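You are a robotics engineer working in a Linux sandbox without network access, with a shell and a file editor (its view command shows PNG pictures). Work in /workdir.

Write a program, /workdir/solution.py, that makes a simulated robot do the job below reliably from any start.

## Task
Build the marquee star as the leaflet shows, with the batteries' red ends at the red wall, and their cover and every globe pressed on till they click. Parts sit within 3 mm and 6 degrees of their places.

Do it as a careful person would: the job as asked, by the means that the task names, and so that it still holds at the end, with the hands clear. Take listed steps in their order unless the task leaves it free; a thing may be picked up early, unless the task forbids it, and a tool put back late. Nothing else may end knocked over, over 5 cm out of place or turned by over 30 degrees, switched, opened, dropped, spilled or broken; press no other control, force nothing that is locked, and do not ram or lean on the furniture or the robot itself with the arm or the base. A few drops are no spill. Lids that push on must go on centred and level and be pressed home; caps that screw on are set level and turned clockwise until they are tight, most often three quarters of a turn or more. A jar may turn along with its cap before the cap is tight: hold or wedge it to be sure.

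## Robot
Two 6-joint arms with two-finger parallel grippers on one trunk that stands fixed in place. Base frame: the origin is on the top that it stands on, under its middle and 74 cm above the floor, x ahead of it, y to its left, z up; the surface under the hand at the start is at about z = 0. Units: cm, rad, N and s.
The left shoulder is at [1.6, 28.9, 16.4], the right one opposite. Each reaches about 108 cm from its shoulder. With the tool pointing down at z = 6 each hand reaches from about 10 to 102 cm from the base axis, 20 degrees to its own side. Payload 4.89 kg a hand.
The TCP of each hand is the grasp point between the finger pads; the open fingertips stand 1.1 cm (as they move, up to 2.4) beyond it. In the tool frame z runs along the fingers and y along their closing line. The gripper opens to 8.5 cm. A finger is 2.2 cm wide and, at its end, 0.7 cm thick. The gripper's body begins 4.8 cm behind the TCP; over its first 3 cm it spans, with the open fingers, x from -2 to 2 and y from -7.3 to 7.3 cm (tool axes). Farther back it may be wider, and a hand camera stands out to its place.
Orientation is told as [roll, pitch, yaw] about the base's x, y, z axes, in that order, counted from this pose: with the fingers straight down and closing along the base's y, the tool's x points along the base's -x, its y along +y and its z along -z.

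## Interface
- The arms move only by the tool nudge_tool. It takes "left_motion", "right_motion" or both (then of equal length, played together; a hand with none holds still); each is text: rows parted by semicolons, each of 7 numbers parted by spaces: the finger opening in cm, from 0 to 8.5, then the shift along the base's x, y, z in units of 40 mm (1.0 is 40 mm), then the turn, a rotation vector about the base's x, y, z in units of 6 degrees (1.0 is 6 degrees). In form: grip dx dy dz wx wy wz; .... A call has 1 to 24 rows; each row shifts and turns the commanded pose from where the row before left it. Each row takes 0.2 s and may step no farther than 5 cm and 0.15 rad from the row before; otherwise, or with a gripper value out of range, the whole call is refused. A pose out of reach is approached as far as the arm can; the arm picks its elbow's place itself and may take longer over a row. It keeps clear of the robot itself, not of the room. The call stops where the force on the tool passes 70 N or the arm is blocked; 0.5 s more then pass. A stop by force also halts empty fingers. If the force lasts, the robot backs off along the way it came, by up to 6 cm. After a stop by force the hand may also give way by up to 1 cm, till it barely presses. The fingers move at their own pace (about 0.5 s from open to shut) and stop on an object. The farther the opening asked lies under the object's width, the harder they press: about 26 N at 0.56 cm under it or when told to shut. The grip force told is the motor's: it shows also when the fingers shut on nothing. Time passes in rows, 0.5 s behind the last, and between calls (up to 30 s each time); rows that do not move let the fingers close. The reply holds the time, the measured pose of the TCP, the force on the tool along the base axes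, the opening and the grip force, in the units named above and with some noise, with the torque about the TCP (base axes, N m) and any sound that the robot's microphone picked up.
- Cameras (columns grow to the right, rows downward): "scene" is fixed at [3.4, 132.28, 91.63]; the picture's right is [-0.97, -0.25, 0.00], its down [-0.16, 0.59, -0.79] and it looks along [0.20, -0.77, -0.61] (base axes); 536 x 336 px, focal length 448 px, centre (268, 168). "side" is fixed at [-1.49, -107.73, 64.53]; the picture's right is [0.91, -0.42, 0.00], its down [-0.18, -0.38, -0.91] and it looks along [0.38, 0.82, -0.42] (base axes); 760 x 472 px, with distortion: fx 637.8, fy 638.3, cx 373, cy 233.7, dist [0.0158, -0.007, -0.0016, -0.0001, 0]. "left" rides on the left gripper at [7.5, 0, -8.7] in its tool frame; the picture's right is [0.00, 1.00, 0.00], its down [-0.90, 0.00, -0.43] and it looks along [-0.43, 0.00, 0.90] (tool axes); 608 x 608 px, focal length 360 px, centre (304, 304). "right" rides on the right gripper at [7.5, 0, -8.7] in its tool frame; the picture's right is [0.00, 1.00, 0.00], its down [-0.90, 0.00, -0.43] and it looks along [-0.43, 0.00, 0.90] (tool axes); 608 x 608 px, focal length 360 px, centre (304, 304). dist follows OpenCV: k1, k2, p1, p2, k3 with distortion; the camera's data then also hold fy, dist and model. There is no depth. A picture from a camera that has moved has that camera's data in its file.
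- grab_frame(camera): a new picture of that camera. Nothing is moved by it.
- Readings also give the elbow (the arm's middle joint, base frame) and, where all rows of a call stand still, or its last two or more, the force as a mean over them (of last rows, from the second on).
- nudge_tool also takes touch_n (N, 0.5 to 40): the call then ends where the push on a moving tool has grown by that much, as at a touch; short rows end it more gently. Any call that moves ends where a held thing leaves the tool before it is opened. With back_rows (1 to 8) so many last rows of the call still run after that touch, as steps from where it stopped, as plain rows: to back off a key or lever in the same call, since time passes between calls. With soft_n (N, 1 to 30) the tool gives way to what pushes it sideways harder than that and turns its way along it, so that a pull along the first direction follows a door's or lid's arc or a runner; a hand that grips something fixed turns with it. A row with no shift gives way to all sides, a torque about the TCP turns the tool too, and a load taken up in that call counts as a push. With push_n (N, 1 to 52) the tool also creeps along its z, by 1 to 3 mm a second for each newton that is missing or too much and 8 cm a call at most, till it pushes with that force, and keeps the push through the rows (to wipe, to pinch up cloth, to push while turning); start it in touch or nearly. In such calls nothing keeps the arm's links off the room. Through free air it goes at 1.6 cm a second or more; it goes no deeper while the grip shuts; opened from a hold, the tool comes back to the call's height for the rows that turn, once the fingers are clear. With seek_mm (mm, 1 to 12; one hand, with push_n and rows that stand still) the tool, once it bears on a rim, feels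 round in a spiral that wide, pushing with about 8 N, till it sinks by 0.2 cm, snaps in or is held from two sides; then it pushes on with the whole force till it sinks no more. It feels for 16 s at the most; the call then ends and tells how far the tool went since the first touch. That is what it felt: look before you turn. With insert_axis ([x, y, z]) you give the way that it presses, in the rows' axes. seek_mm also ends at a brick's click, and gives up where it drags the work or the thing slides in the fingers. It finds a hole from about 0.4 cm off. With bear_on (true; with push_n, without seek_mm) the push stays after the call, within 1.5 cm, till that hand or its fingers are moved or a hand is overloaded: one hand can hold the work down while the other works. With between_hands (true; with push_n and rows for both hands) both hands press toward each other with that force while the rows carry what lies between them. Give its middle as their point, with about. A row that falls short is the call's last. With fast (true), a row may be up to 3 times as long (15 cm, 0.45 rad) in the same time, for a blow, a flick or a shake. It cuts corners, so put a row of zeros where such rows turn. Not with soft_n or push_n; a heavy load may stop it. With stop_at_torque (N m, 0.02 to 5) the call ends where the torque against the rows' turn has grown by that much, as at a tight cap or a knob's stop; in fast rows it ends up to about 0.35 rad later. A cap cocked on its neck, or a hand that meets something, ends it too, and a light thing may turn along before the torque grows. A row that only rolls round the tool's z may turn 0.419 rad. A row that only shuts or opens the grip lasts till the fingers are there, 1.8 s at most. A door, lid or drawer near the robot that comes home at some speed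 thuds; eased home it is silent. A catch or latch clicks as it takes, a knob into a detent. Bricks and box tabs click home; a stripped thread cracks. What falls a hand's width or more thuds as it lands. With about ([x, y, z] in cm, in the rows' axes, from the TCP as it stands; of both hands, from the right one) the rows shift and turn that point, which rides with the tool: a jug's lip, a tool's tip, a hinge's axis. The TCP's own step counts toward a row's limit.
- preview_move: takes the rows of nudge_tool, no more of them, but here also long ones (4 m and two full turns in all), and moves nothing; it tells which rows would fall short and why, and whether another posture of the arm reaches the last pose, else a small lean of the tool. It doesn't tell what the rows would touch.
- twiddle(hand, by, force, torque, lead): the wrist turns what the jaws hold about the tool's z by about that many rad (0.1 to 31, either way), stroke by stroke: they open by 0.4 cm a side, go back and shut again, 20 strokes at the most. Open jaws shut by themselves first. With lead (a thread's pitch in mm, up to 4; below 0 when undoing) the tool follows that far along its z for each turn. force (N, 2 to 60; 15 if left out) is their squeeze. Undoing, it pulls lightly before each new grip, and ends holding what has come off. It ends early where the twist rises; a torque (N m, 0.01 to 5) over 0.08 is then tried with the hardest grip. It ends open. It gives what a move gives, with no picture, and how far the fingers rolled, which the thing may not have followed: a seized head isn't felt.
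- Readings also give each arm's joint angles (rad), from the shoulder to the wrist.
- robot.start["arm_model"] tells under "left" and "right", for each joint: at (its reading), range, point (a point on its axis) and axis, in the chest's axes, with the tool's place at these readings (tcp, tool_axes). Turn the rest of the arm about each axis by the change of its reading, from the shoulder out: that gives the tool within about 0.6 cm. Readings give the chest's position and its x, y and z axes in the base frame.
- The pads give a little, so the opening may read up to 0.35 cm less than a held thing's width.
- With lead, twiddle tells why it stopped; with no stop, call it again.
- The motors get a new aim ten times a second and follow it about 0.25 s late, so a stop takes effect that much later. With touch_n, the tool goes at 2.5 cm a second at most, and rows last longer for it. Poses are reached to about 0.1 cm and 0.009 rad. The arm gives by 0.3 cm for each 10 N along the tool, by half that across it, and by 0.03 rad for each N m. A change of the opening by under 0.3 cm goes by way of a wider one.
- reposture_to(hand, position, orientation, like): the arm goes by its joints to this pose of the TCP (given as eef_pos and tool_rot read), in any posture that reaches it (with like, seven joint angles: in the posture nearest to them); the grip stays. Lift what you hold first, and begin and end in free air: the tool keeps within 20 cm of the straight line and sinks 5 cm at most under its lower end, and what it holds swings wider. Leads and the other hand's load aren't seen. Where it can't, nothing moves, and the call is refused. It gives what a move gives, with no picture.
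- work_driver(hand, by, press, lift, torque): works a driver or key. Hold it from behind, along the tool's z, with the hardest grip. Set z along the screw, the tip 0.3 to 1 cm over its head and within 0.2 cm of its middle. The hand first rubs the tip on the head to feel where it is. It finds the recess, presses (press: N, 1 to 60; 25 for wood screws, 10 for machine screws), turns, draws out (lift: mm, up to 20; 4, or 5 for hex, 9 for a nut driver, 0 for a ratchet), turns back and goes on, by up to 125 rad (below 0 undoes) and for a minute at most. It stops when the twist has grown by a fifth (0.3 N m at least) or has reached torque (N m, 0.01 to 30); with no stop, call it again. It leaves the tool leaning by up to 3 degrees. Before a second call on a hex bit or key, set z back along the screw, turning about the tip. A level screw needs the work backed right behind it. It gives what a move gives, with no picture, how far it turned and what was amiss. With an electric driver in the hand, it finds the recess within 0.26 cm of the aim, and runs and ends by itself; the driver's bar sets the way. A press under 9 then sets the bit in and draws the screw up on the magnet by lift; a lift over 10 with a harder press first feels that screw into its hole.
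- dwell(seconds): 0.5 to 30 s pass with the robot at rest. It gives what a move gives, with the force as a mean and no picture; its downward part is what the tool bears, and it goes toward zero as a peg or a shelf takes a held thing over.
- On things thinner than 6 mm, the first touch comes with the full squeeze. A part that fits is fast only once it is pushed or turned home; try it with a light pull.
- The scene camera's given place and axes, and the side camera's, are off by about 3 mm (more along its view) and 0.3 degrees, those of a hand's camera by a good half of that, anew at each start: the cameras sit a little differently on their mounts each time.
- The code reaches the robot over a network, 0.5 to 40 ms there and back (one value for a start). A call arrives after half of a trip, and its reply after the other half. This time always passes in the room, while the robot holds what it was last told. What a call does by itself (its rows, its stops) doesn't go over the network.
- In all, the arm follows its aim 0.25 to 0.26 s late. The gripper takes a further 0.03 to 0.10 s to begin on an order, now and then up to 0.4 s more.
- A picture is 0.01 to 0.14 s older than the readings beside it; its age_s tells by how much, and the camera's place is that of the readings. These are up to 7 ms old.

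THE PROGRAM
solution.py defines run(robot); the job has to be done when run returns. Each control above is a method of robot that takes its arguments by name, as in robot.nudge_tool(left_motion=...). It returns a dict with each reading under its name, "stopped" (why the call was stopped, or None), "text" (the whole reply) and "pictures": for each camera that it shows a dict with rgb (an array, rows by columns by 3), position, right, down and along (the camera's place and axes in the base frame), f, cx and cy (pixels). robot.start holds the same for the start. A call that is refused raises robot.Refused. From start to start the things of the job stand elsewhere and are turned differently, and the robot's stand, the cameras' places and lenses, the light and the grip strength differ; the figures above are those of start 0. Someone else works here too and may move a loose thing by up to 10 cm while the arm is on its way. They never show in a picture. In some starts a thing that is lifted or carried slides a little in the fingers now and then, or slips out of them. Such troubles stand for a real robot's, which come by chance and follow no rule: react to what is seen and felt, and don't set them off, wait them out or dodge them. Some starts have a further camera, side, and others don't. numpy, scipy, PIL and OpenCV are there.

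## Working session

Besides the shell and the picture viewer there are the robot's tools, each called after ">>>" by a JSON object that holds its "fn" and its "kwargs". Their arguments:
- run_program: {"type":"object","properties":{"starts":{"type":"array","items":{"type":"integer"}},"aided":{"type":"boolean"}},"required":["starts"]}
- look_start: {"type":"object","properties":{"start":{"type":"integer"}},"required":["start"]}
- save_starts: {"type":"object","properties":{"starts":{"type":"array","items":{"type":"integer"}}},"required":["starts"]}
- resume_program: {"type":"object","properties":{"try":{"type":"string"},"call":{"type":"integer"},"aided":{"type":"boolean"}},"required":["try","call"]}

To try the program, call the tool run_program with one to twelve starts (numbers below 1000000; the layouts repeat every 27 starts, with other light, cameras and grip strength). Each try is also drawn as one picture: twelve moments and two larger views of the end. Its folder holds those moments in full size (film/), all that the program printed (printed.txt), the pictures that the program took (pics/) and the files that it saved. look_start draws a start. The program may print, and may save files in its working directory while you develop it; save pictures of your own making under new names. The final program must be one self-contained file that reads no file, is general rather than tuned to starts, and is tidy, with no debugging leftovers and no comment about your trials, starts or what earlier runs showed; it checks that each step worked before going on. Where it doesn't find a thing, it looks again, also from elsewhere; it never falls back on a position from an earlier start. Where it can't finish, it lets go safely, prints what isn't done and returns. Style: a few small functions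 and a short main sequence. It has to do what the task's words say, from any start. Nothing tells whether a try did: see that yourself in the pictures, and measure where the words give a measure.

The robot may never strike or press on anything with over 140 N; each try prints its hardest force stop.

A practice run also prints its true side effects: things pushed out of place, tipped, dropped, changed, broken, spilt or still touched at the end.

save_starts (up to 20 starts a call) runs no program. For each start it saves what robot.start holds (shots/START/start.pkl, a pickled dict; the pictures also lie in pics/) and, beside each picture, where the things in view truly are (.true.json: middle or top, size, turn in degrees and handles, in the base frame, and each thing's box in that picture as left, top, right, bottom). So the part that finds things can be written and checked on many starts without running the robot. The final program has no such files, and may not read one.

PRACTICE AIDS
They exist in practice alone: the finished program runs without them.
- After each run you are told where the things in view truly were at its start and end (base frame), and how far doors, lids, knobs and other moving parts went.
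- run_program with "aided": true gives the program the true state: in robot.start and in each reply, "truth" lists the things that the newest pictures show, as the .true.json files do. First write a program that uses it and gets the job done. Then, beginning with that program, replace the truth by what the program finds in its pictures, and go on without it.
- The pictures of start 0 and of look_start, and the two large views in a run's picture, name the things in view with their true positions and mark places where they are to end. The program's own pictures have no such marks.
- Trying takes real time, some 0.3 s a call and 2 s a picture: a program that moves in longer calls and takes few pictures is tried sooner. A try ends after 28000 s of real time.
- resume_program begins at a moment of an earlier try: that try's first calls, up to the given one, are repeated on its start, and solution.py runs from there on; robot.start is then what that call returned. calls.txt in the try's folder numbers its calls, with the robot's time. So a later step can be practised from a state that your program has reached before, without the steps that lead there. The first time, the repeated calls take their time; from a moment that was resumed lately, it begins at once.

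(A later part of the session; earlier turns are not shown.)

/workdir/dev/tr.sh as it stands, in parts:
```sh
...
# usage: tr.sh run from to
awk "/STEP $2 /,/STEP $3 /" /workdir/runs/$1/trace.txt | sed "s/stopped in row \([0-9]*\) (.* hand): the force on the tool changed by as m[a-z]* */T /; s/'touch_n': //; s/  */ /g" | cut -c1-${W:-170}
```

```bash
cd /workdir; f(){ sed -n "$2,$3p" runs/$1/trace.txt | sed "s/stopped in row \([0-9]*\) (.* hand): the force on the tool changed by as m[a-z]* */T /; s/'touch_n': //; s/  */ /g" | cut -c1-130; echo; }; f 016_start1 248 266; f 016_start10 106 126;  f 016_start10 393 412
```

```text
 505 880 nudge r {6} [34.5 8.24 8.41] F [-0.9 0.4 0.2] op 2.5 
 506 882 nudge r {2.5} [34.6 8.27 7.99] F [-1.4 -0.5 1.4] op 2.5 T 
 508 884 nudge r {2.5} [34.6 8.29 7.98] F [-1.1 -0.5 0.3] op 2.5 T 
 510 887 nudge r {2.5} [34.55 8.24 7.85] F [-1.1 -1.1 -1. ] op 2.5 T 
 511 891 nudge r {'push_n': 8, 'seek_mm': 2} [34.47 8.2 7.3 ] F [-0.4 -0.6 0.4] op 2.5 stopped in row 5 (right hand): it sank and 
 512 893 nudge r {16} [34.47 8.22 7.28] F [-0.9 -0.5 1. ] op 2.5 T heard: pop
 512 893 pressed True off [ 0. -0. -0.02] yaw 0.20
 513 894 nudge r {} [34.47 8.21 7.27] F [0.2 0.8 0.4] op 3.53 heard: snap
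 514 895 STEP 8 white globe real 1604
 515 895 choose grip a white globe cost 3.99 [ 33.65 -33.57 3.52 -90. 27. ] clear 0.52 [ 33.65 -32.81 2.03 0. 0. ] q1.00 RELAY lea
 519 903 choose grip a white globe cost 3.19 [ 33.65 -33.6 3.53 -90. 27. ] clear 0.54 [ 33.65 -32.84 2.04 0. 0. ] q1.00 RELAY lean
 522 909 nudge r {6} [ 33.59 -34.27 4.61] F [-0.1 1.2 0.4] op 3.7 
 523 911 nudge r {5} [ 33.69 -33.56 3.46] F [ 0.4 -0.7 0.2] op 3.7 
 526 913 choose put the white globe down cost 0.00 [ 35.66 -42.38 3.54 -30. 27. ] clear 3.46
 530 924 nudge r {6} [ 35.64 -42.45 4.57] F [ 0.1 -0.5 -0.4] op 2.45 
 531 927 nudge r {2} [ 35.76 -42.38 3.37] F [1. 0.3 0.7] op 2.45 T 
 534 930 choose grip a white globe cost 0.10 [ 35. -42. 3.5 -30. 0. ] clear 4.57 [ 35. -42. 2.05 60. 0. ] q1.00 ready
 538 935 choose grip a white globe cost 0.01 [ 35.14 -41.99 3.5 -30. 0. ] clear 4.58 [ 35.14 -41.99 2.05 0. 0. ] q1.00 ready
 540 941 nudge r {6} [ 35.23 -42.01 4.64] F [ 1. -0.3 0.3] op 3.72 

 274 519 seat [33.99 -2.13 7.45 42.74 0. ]
 275 522 nudge r {6} [33.98 -2.09 8.7 ] F [-0.4 1. -0.6] op 2.47 
 276 524 nudge r {2.5} [33.94 -2.13 8.01] F [ 0.7 -1. -0.6] op 2.47 T 
 278 527 nudge r {2.5} [33.8 -2.08 8.21] F [-0.1 -0.2 -0.2] op 2.47 T 
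 280 530 nudge r {2.5} [33.93 -2.12 8.02] F [ 1.9 -0.5 0. ] op 2.47 T 
 281 535 nudge r {'push_n': 8, 'seek_mm': 2} [33.77 -2.06 7.44] F [-0.4 0.7 -0.5] op 2.47 stopped in row 5 (right hand): it sank a
 282 537 nudge r {16} [33.8 -2.07 7.55] F [ 0. -1. 4.1] op 2.47 T heard: pop
 282 537 pressed True off [-0.19 0.06 0.1 ] yaw -0.05
 283 538 nudge r {} [33.83 -2.17 7.41] F [-0.6 0. 1.1] op 3.53 heard: snap
 284 539 STEP 5 white globe real 845
 285 539 choose grip a white globe cost 0.80 [ 42.78 -39.41 3.65 -0. 0. ] clear 0.71 [ 42.78 -39.41 2.2 0. 0. ] q1.00 ready
 288 546 choose grip a white globe cost 0.03 [ 42.79 -39.41 3.48 0. 0. ] clear 0.69 [ 42.79 -39.41 2.03 0. 0. ] q1.00 ready
 290 553 nudge r {6} [ 42.83 -39.48 4.66] F [-0.4 -0.5 0.9] op 3.76 
 291 555 nudge r {5} [ 42.8 -39.4 3.44] F [-0.3 -0.7 0.2] op 3.76 
 296 562 held [ 0.08 -0.09 1.31] change [ 0.08 -0.09 -0.14] turn 0.00 q [0.98 0.93 0.98 0.52 0.38] pitch 0.1
 296 562 rim 1 [ 29.46 -5.09 4.72 357.89 0. ] moved [-0.2 0.02 0.16] q1.00
 297 562 seat [28.04 0.02 7.31 42.89 0. ]
 298 566 nudge r {6} [27.97 0.13 8.51] F [0.2 0.2 0.1] op 2.39 
 299 568 nudge r {2.5} [28. 0.03 7.52] F [ 0. 0.1 -0.5] op 2.39 T 
 300 570 nudge r {16} [28. 0.03 7.28] F [0.4 0.4 0.3] op 2.39 T 
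 300 570 pressed False off [-0.04 0.01 -0.03] yaw 0.02

 821 1384 held [ 0.23 -0.09 1.28] change [ 0.08 0.01 -0.02] turn 0.00 q [0.96 0.96 0.96 0.44 0.42] pitch 0.4
 821 1384 rim 1 [ 29.27 -5.25 4.72 358.9 0. ] moved [0.02 0.01 0.09] q0.99
 822 1384 seat [27.73 -9.96 7.28 28.9 0. ]
 823 1387 nudge r {6} [27.84 -9.85 8.4 ] F [ 0. 0.1 -1.2] op 2.4 
 824 1388 nudge r {2.5} [27.82 -9.9 7.93] F [-0.7 -0.4 0.9] op 2.4 T 
 826 1391 nudge r {2.5} [27.75 -9.93 7.86] F [-0.9 -1.9 -0.1] op 2.4 T 
 828 1394 nudge r {2.5} [27.77 -9.91 7.92] F [-1.8 0.1 1.3] op 2.4 T 
 829 1397 nudge r {'push_n': 8, 'seek_mm': 2} [27.71 -9.98 7.28] F [ 0.4 -0.5 1.3] op 2.4 stopped in row 5 (right hand): it sank a
 830 1398 nudge r {16} [27.72 -9.97 7.28] F [ 0.2 -0.4 0.1] op 2.4 T heard: pop
 830 1398 pressed True off [-0.01 -0.01 -0. ] yaw -0.31
 831 1399 nudge r {} [27.78 -9.98 7.26] F [ 0. -0.5 0.5] op 3.47 heard: snap
 832 1400 STEP 8 white globe real 2295
 845 1400 choose grip a white globe cost 3.42 [ 28.62 -41.55 3.53 -15. 15. ] clear 0.71 [ 28.24 -41.45 2.08 0. 0. ] q1.00 RELAY le
 860 1406 choose grip a white globe cost 2.83 [ 28.66 -41.55 3.47 -15. 15. ] clear 0.66 [ 28.28 -41.45 2.02 0. 0. ] q1.00 RELAY le
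 862 1412 nudge r {6} [ 29.07 -41.8 4.29] F [ 0. -0.1 -0.6] op 3.67 
 863 1414 nudge r {5} [ 28.72 -41.53 3.44] F [-0.6 -0.4 -0.1] op 3.67 
 866 1416 choose put the white globe down cost 0.00 [ 31.19 -56.34 3.5 -60. 15. ] clear 4.72
 868 1424 nudge r {6} [ 31.29 -56.39 4.28] F [-0.2 -0.1 0.6] op 2.46 
 869 1427 nudge r {2} [ 31.26 -56.37 3.37] F [0.6 0.8 0.8] op 2.46 T 
 872 1429 choose grip a white globe cost 0.06 [ 31. -56. 3.5 -60. 0. ] clear 4.35 [ 31. -56. 2.05 -45. 0. ] q1.00 ready
```

```bash
cd /workdir; cat > solution.py <<'E'
import numpy as np
def run(robot):
    def go(dz, n=3, **k):
        rows = ['0 0 0 %.5f 0 0 0' % (dz / 4)] + ['0 0 0 0 0 0 0'] * (n - 1)
        r = robot.nudge_tool(right_motion='; '.join(rows), **k)
        h = [l for l in r['text'].split('\n') if 'heard' in l]
        return '%.2f/%.0f%s' % (r['right_eef_pos'][2], r['right_contact_force'][2], ' ' + ' '.join(h) if h else '')
    print(robot.start['text'][:900])
    print('down', *[go(-0.05) for _ in range(18)], sep=', ')
    print('up', *[go(0.05) for _ in range(32)], sep=', ')
    print('down', *[go(-0.05) for _ in range(30)], sep=', ')
E
```

```text
(no output)
```

>>> {"fn": "resume_program", "kwargs": {"try": "016_start1", "call": 223, "aided": true}}

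```text
start 1: the program ran to its end; ended at 512 s after 80 calls; force stops 0; side effects: star white globe is still touched; picture: runs/017_start1/film.png
truly, at the start (base frame, cm): marquee star middle [38.1, 13.2, 2.4], turned -90.0 degrees; star face middle [30.3, 51.6, 0.9], turned 117.0 degrees; green battery middle [17.5, 10.8, 0.7], turned -73.0 degrees; green battery middle [19.2, 1.5, 0.7], turned -168.0 degrees; battery cover middle [10.8, -8.5, 0.5], turned -98.0 degrees; pink globe middle [31.4, -10.7, 2.2], turned -85.0 degrees; white globe middle [31.8, -15.5, 2.2], turned -85.0 degrees; pink globe middle [32.6, -25.0, 2.2], turned -85.0 degrees; white globe middle [32.2, -20.3, 2.2], turned -85.0 degrees; pink globe middle [46.5, -6.1, 1.6], turned 33.0 degrees; white globe middle [33.6, -32.8, 1.6], turned 137.0 degrees; pink globe middle [46.8, -11.2, 1.6], turned 52.0 degrees; white globe middle [55.9, -17.9, 1.6], turned 31.0 degrees; pink globe middle [51.4, -32.7, 1.6], turned 97.0 degrees; white globe middle [48.1, -18.0, 1.6], turned -158.0 degrees; star leaflet middle [64.7, 10.6, 13.3], turned -89.0 degrees
truly, at the end (base frame, cm): marquee star middle [37.9, 13.0, 2.4], turned -90.0 degrees; star face middle [35.2, 13.7, 4.5], turned 54.0 degrees; pink globe middle [31.4, -10.7, 2.2], turned -85.0 degrees; white globe middle [34.8, 18.0, 5.7], turned -86.0 degrees; pink globe middle [32.6, -25.0, 2.2], turned -85.0 degrees; white globe middle [32.2, -20.3, 2.2], turned -85.0 degrees; pink globe middle [46.5, -6.1, 1.6], turned 33.0 degrees; white globe middle [33.6, -32.8, 1.6], turned 137.0 degrees; pink globe middle [46.8, -11.2, 1.6], turned 52.0 degrees; white globe middle [55.9, -17.9, 1.6], turned 31.0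 degrees; pink globe middle [51.4, -32.7, 1.6], turned 97.0 degrees; white globe middle [40.6, 16.0, 5.7], turned -145.0 degrees; star leaflet middle [64.7, 10.6, 13.3], turned -89.0 degrees; battery rest middle [21.2, -8.2, 0.5], turned -94.0 degrees; globe holder middle [35.0, -20.0, 0.6], turned -85.0 degrees
t: 422.4
left_eef_pos: [41.95, 59.9, 32.13]
left_tool_rot: [-0.002, -0.016, 0.801]
left_contact_force: [-0.4, -0.2, 0.0]
left_wrist_torque: [0.0, -0.02, 0.02]
left_opening: 4.4
left_gripper_force: 0.0
left_joint angles: [-0.803, -0.279, 0.0, 1.878, 1.614, 1.569, -0.002]
left_elbow: [-1.52, 33.12, 57.09]
right_eef_pos: [34.79, 18.25, 7.9]
right_tool_rot: [-0.003, 0.005, 1.011]
right_contact_force: [-0.4, -0.3, 0.7]
right_wrist_torque: [0.01, -0.02, 0.02]
right_opening: 2.46
right_gripper_force: 26.0
right_joint angles: [0.925, 0.548, 0.0, 1.573, 2.117, 1.574, -0.086]
right_elbow: [18.64, -24.16, 52.82]
right joints allow a turn about the tool's z of: [3.142, -2.967]
chest position: [0.01, -0.01, 16.41]
chest axes: [[1.0, 0.0, 0.0], [0.0, 1.0, 0.0], [0.0, 0.0, 1.0]]
stopped in row 6 (right hand): the force on the tool changed by as much as was asked; the commanded pose now lies on the row'
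down, 7.90/1, 7.89/3, 7.88/5, 7.88/5, 7.88/5, 7.69/2, 7.57/0, 7.53/-0, 7.50/0, 7.46/1, 7.30/0, 7.26/-0, 7.19/1, 7.18/4, 7.17/4, 7.17/4, 7.17/7, 7.17/6
up, 7.17/6, 7.17/5, 7.18/5, 7.19/3, 7.19/2, 7.21/0, 7.21/1, 7.21/0, 7.21/-0, 7.34/0, 7.47/-1, 7.51/0, 7.60/-0, 7.64/-0, 7.64/-0, 7.80/1, 7.82/1, 7.89/-1, 7.89/-0, 8.00/1, 8.00/1, 8.10/-0, 8.18/-1, 8.18/-0, 8.26/0, 8.26/1, 8.35/-0, 8.35/1, 8.43/0, 8.43/-0, 8.52/1, 8.64/0
down, 8.52/-0, 8.45/-0, 8.41/-1, 8.40/1, 8.32/0, 8.27/0, 8.27/0, 8.17/-0, 8.17/1, 8.08/-0, 8.08/-0, 8.08/0, 7.98/1, 7.87/0, 7.87/1, 7.85/2, 7.85/3, 7.84/4, 7.84/5, 7.84/5, 7.71/5, 7.53/2, 7.37/2, 7.32/0, 7.32/-0, 7.27/0, 7.22/1, 7.21/2, 7.20/3, 7.20/3
```

```bash
cd /workdir; cat > solution.py <<'E'
import numpy as np
def run(robot):
    def go(dz, n=3, **k):
        rows = ['0 0 0 %.5f 0 0 0' % (dz / 4)] + ['0 0 0 0 0 0 0'] * (n - 1)
        r = robot.nudge_tool(right_motion='; '.join(rows), **k)
        h = [l for l in r['text'].split('\n') if 'heard' in l]
        return '%.2f/%.0f%s' % (r['right_eef_pos'][2], r['right_contact_force'][2], ' ' + ' '.join(h) if h else '')
    print('down', *[go(-0.08) for _ in range(23)], sep=', ')
    print('up', *[go(0.08) for _ in range(26)], sep=', ')
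    print('down', *[go(-0.08) for _ in range(24)], sep=', ')
E
```

```text
(no output)
```

>>> {"fn": "resume_program", "kwargs": {"try": "016_start1", "call": 223, "aided": true}}

```text
start 1: the program ran to its end; ended at 504 s after 73 calls; force stops 0; side effects: star body is still touched; star white globe is still touched; picture: runs/018_start1/film.png
truly, at the start (base frame, cm): marquee star middle [38.1, 13.2, 2.4], turned -90.0 degrees; star face middle [30.3, 51.6, 0.9], turned 117.0 degrees; green battery middle [17.5, 10.8, 0.7], turned -73.0 degrees; green battery middle [19.2, 1.5, 0.7], turned -168.0 degrees; battery cover middle [10.8, -8.5, 0.5], turned -98.0 degrees; pink globe middle [31.4, -10.7, 2.2], turned -85.0 degrees; white globe middle [31.8, -15.5, 2.2], turned -85.0 degrees; pink globe middle [32.6, -25.0, 2.2], turned -85.0 degrees; white globe middle [32.2, -20.3, 2.2], turned -85.0 degrees; pink globe middle [46.5, -6.1, 1.6], turned 33.0 degrees; white globe middle [33.6, -32.8, 1.6], turned 137.0 degrees; pink globe middle [46.8, -11.2, 1.6], turned 52.0 degrees; white globe middle [55.9, -17.9, 1.6], turned 31.0 degrees; pink globe middle [51.4, -32.7, 1.6], turned 97.0 degrees; white globe middle [48.1, -18.0, 1.6], turned -158.0 degrees; star leaflet middle [64.7, 10.6, 13.3], turned -89.0 degrees
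truly, at the end (base frame, cm): marquee star middle [37.8, 13.0, 2.4], turned -90.0 degrees; star face middle [35.2, 13.7, 4.4], turned 54.0 degrees; pink globe middle [31.4, -10.7, 2.2], turned -85.0 degrees; white globe middle [34.7, 18.0, 5.6], turned -80.0 degrees; pink globe middle [32.6, -25.0, 2.2], turned -85.0 degrees; white globe middle [32.2, -20.3, 2.2], turned -85.0 degrees; pink globe middle [46.5, -6.1, 1.6], turned 33.0 degrees; white globe middle [33.6, -32.8, 1.6], turned 137.0 degrees; pink globe middle [46.8, -11.2, 1.6], turned 52.0 degrees; white globe middle [55.9, -17.9, 1.6], turned 31.0 degrees; pink globe middle [51.4, -32.7, 1.6], turned 97.0 degrees; white globe middle [40.5, 16.1, 5.7], turned -145.0 degrees; star leaflet middle [64.7, 10.6, 13.3], turned -89.0 degrees; battery rest middle [21.2, -8.2, 0.5], turned -94.0 degrees; globe holder middle [35.0, -20.0, 0.6], turned -85.0 degrees
down, 7.90/1, 7.89/4, 7.86/5, 7.70/3, 7.49/1, 7.34/1, 7.31/0, 7.26/0, 7.20/3, 7.20/2, 7.19/6, 7.18/7, 7.07/8 heard: snap, 7.07/9, 7.06/11, 7.06/13, 7.06/15, 7.06/17, 7.04/20, 7.03/19, 7.03/21, 7.02/20, 6.92/21
up, 6.89/20, 6.88/17, 6.88/16, 6.88/15, 6.88/13, 6.88/10, 6.88/8, 6.88/5, 6.88/4, 6.88/3, 6.88/1 heard: pop, 7.02/2, 7.09/-0, 7.20/-0, 7.29/-1, 7.31/-0, 7.42/-1, 7.55/2, 7.56/-0, 7.64/0, 7.73/1, 7.73/1, 7.84/0, 7.95/0, 7.98/0, 8.10/0
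down, 8.10/-0, 8.01/-1, 7.86/0, 7.77/-0, 7.77/-0, 7.64/0, 7.57/-0, 7.57/-0, 7.54/2, 7.34/1, 7.22/0, 7.19/0, 7.06/-0, 7.05/1, 6.99/1, 6.98/2, 6.97/3, 6.97/7, 6.96/10, 6.96/10, 6.96/10, 6.96/13, 6.96/16, 6.95/18
```

```bash
cd /workdir; f(){ sed -n "$2,$3p" runs/$1/trace.txt | sed "s/stopped in row \([0-9]*\) (.* hand): the force on the tool changed by as m[a-z]* */T /; s/'touch_n': //; s/  */ /g" | cut -c1-150; echo; }; grep -n "missed\|STEP 1[0-9]" runs/016_start10/trace.txt | cut -c1-90; f 016_start1 332 350; ls runs/016_start10/pics | tail -30 | grep png | tr '\n' ' '
```

```text
10:  54   97 TROUBLE the fingers missed the battery
439: 914 1497 STEP 10 pink globe real 2427
454: 937 1536 STEP 11 pink globe real 2495
466: 963 1568 STEP 12 pink globe real 2555
488:1091 1639 STEP 13 pink globe real 2687
493:1101 1656 TROUBLE the fingers missed the pink globe
501:1154 1752 TROUBLE the fingers missed the pink globe
509:1207 1848 TROUBLE the fingers missed the pink globe
517:1260 1944 TROUBLE the fingers missed the pink globe
 638 1095 nudge r {2.5} [27.5 7.04 7.94] F [-0.6 0.6 -0.7] op 2.46 T 
 640 1098 nudge r {2.5} [27.56 7.02 8.08] F [-0.3 -0.1 1.3] op 2.46 T 
 641 1103 nudge r {'push_n': 8, 'seek_mm': 2} [27.32 7.13 7.39] F [ 0.4 1.2 -1.6] op 2.46 stopped in row 5 (right hand): it sank and bears again, or i
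 642 1105 nudge r {16} [27.32 7.13 7.39] F [-0.6 -0.1 -0.8] op 2.46 T 
 642 1105 pressed True off [-0.11 0.06 -0.05] yaw 0.22
 644 1108 STEP 13 pink globe real 1958
 645 1108 choose grip a pink globe cost 3.91 [ 50.72 -32.47 3.51 -15. -27. ] clear 0.60 [ 51.46 -32.67 2.02 0. 0. ] q1.00 RELAY lean -27
 648 1113 choose grip a pink globe cost 4.11 [ 52.71 -33.03 3.44 -15.1 45. ] clear 0.34 [ 51.41 -32.68 2.1 -15.1 73. ] q0.99 RELAY lean -28
 652 1119 choose grip a pink globe cost 3.17 [ 50.78 -32.51 3.51 -15. -27. ] clear 0.57 [ 51.51 -32.7 2.02 0. 0. ] q1.00 RELAY lean -27
 653 1122 nudge r {} [ 58.5 -34.93 11.22] F [ 0.6 -1.1 0.1] op 3.68 stopped in row 2 (right hand): the arm was blocked (hand on something 
 656 1127 choose grip a pink globe cost 4.05 [ 52.69 -33.02 3.43 -15.18 45. ] clear 0.35 [ 51.39 -32.67 2.09 -15.18 73. ] q0.98 RELAY lean -28
 660 1133 choose grip a pink globe cost 3.16 [ 50.76 -32.5 3.52 -15. -27. ] clear 0.58 [ 51.5 -32.7 2.02 0. 0. ] q1.00 RELAY lean -27
 661 1136 nudge r {} [ 58.65 -35.02 11.2 ] F [ 0.1 -0.2 0.4] op 3.68 stopped in row 2 (right hand): the arm was blocked (hand on something 
 664 1141 choose grip a pink globe cost 4.14 [ 52.71 -33.02 3.44 -15.11 45. ] clear 0.34 [ 51.41 -32.68 2.1 -15.11 73. ] q0.98 RELAY lean -28
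 667 1147 TROUBLE no pink globe is clear to see
 709 1211 rim 3 [35.91 12.93 4.72 69.81 0. ] moved [-0.09 0.18 0.81] q0.92
 709 1211 leaflet [54.75 10.5 0. 0. 0. ] star [35.91 12.93 0. -2.19 0. ] real 2100
 709 1211 loose pink [ 51.5 -32.6 1.9 0. 0. ] 1.00
 710 1211 choose grip a pink globe cost 1.49 [ 51.47 -32.63 3.32 -30. 0. ] clear 0.41 [ 51.47 -32.63 1.87 0. 0. ] q1.00 ready

847_right.png 850_right.png 853_right.png 856_right.png 861_right.png 870_right.png 878_right.png 904_right.png 932_right.png 941_right.png 952_right.png 961_right.png 975_right.png 985_right.png 999_right.png 
```

```bash
cd /workdir; f(){ sed -n "$2,$3p" runs/$1/trace.txt | sed "s/stopped in row \([0-9]*\) (.* hand): the force on the tool changed by as m[a-z]* */T /; s/'touch_n': //; s/  */ /g" | cut -c1-150; echo; }; f 016_start10 488 493; f 016_start10 518 530; ls runs/016_start10/pics | grep png | grep "^1[0-3][0-9][0-9]" | head -8; cat dev/mont.py; python dev/mont.py 3 0.8 runs/016_start10/pics/109[0-9]_right.png runs/016_start1/pics/64[67]_right.png runs/016_start1/pics/65[01]_right.png
```

```text
1091 1639 STEP 13 pink globe real 2687
1092 1639 choose grip a pink globe cost 6.13 [ 29.67 -24.14 2.84 -45.9 0. ] clear 0.48 [ 29.67 -24.14 1.39 -105.9 73. ] q1.00 RELAY lean 0
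1095 1644 choose grip a pink globe cost 6.26 [ 29.7 -24.21 2.71 -46.91 0. ] clear 0.47 [ 29.7 -24.21 1.26 -106.91 73. ] q0.85 RELAY lean 0
1098 1652 nudge r {6} [ 29.76 -24.31 3.98] F [-0.9 -0.7 0.1] op 3.65 
1099 1654 nudge r {5} [ 29.74 -24.19 2.82] F [-0.3 0.1 -0.5] op 3.65 
1101 1656 TROUBLE the fingers missed the pink globe

1301 2006 rim 3 [29.29 -5.35 4.72 -1.06 0. ] moved [ 0.04 -0.1 -1.06] q0.96
1301 2006 leaflet [ 54.27 -14.36 0. -16. 0. ] star [ 29.29 -5.35 0. 358.94 0. ] real 3129
1301 2006 loose pink [ 29. -25.5 1.4 -100.4 73. ] 0.95
1302 2006 choose grip a pink globe cost 6.17 [ 29.04 -25.48 2.84 -10.37 0. ] clear 0.52 [ 29.04 -25.48 1.39 -100.37 73. ] q0.95 RELAY lean 0
1306 2021 choose grip a pink globe cost 6.21 [ 29.07 -25.49 2.6 -8.69 0. ] clear 0.46 [ 29.07 -25.49 1.15 -113.69 73. ] q0.86 RELAY lean 0
1309 2030 nudge r {6} [ 29. -25.51 3.62] F [1.6 0.5 3.5] op 3.73 
1310 2031 nudge r {5} [ 29.08 -25.53 3.58] F [1. 0.9 5.1] op 3.73 T 
1314 2034 choose put the pink globe down cost 0.00 [ 43. -18. 2.75 15. 0. ] clear 3.43
1316 2041 nudge r {6} [ 43.01 -18. 4.1 ] F [-0.7 -0.1 3.9] op 2.44 T 
1319 2044 choose grip a pink globe cost 3.18 [ 43. -19.34 2.64 -90. 45. ] clear 2.88 [ 43. -18. 1.3 270. 73. ] q1.00 RELAY lean -28
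1323 2051 choose grip a pink globe cost 3.25 [ 42.74 -19.69 2.7 -83.39 45. ] clear 2.48 [ 42.59 -18.35 1.36 -83.39 73. ] q1.00 RELAY lean -28
1326 2059 nudge r {6} [ 43.08 -20.61 3.36] F [0.7 1. 0. ] op 3.66 
1327 2061 nudge r {5} [ 42.78 -19.77 2.48] F [ 0.2 0.8 -0.9] op 3.66 

1016_right.png
1070_right.png
1131_right.png
1140_right.png
1154_right.png
1166_left.png
1169_left.png
1173_left.png
import sys,cv2,numpy as np,pickle
def load(f):
    if f.endswith('.pkl'):
        r=pickle.load(open(f,'rb')); return list(r['pictures'].values())[0]['rgb'][:,:,::-1].copy()
    return cv2.imread(f)
if __name__=='__main__':
    cols=int(sys.argv[1]); sc=float(sys.argv[2]); fs=sys.argv[3:]
    ims=[cv2.resize(load(f),None,fx=sc,fy=sc,interpolation=cv2.INTER_CUBIC if sc>1 else cv2.INTER_AREA) for f in fs]
    for im,f in zip(ims,fs): cv2.putText(im,f.split('/')[-1],(3,14),0,0.5,(0,255,255),1)
    h=max(i.shape[0] for i in ims); w=max(i.shape[1] for i in ims)
    rows=-(-len(ims)//cols)
    M=np.zeros((rows*h,cols*w,3),np.uint8)
    for k,i in enumerate(ims): M[k//cols*h:k//cols*h+i.shape[0],k%cols*w:k%cols*w+i.shape[1]]=i
    cv2.imwrite('/workdir/v/a.png',M)[ WARN:0@0.016] global loadsave.cpp:275 findDecoder imread_('runs/016_start10/pics/109[0-9]_right.png'): can't open/read file: check file path/integrity
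Traceback (most recent call last):
  File "/workdir/dev/mont.py", line 8, in <module>
    ims=[cv2.resize(load(f),None,fx=sc,fy=sc,interpolation=cv2.INTER_CUBIC if sc>1 else cv2.INTER_AREA) for f in fs]
         ~~~~~~~~~~^^^^^^^^^^^^^^^^^^^^^^^^^^^^^^^^^^^^^^^^^^^^^^^^^^^^^^^^^^^^^^^^^^^^^^^^^^^^^^^^^^^^
cv2.error: OpenCV(4.12.0) /io/opencv/modules/imgproc/src/resize.cpp:4208: error: (-215:Assertion failed) !ssize.empty() in function 'resize'
```

View /workdir/v/a.png

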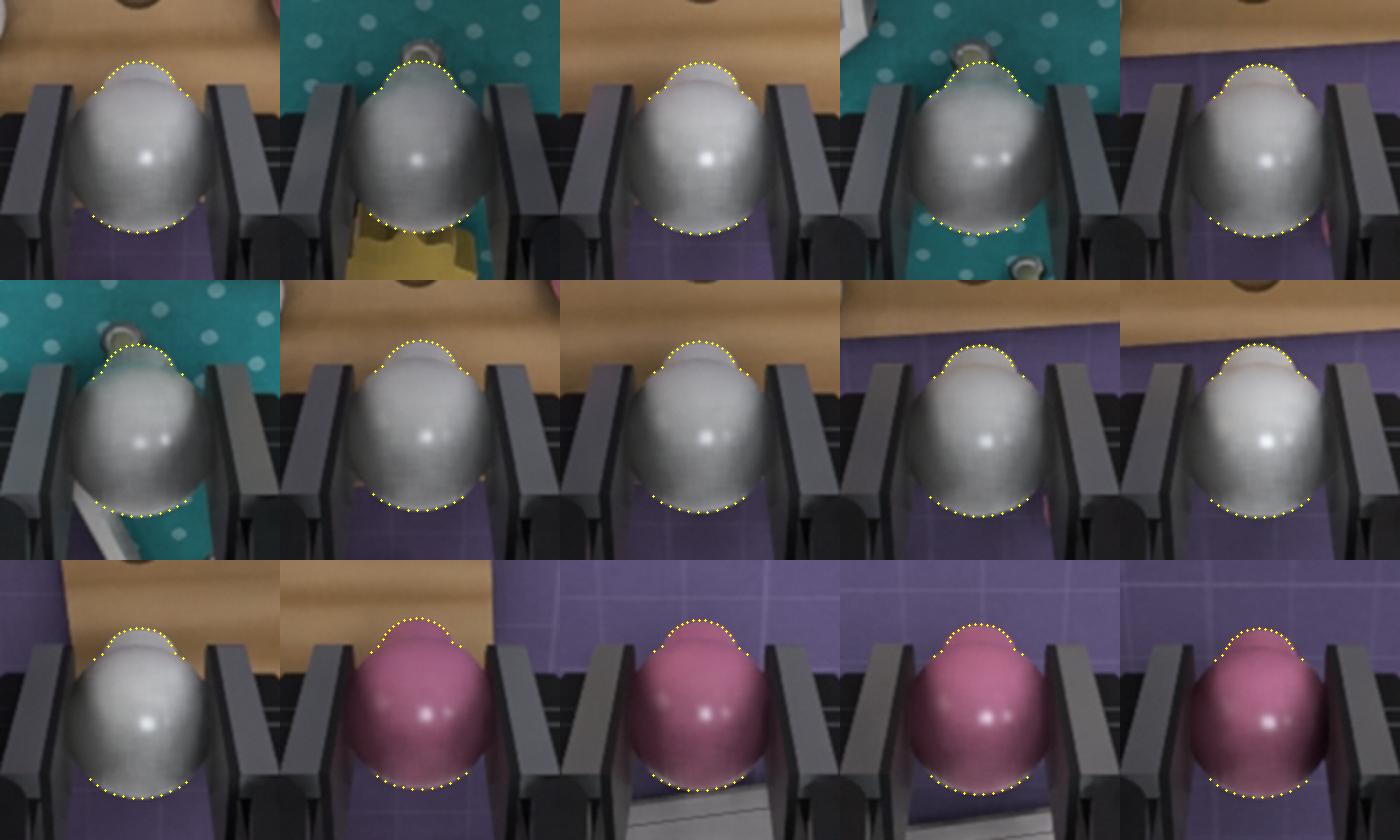

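```bash
cd /workdir; ls runs/016_start10/pics | grep png | grep "^1[0-4][0-9][0-9]" | tr '\n' ' '; ls runs/016_start1/pics | grep png | grep "^6[4-9]" | tr '\n' ' '; python dev/mont.py 3 0.7 $(ls runs/016_start10/pics/13[0-3][0-9]_right.png | head -3) $(ls runs/016_start1/pics/6[4-6][0-9]_right.png | head -3)
```

```text
1016_right.png 1070_right.png 1131_right.png 1140_right.png 1154_right.png 1166_left.png 1169_left.png 1173_left.png 1176_left.png 1179_right.png 1182_right.png 1185_right.png 1188_right.png 1191_right.png 1194_right.png 1197_right.png 1200_right.png 1203_right.png 1207_right.png 1221_left.png 1224_left.png 1227_left.png 1230_left.png 1234_right.png 1237_right.png 1240_right.png 1243_right.png 1246_right.png 1249_right.png 1252_right.png 1255_right.png 1258_right.png 1262_right.png 1275_left.png 1278_left.png 1281_left.png 1284_left.png 1288_right.png 1291_right.png 1294_right.png 1297_right.png 1300_right.png 1303_right.png 1306_right.png 1309_right.png 1312_right.png 1316_right.png 1328_left.png 1332_left.png 1335_left.png 1338_left.png 1341_right.png 1344_right.png 1347_right.png 1350_right.png 1353_right.png 1356_right.png 1359_right.png 1362_right.png 1365_right.png 1369_right.png 1386_right.png 1406_right.png 1415_right.png 642_right.png 651_right.png 660_right.png 675_right.png 684_right.png 698_right.png 
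```

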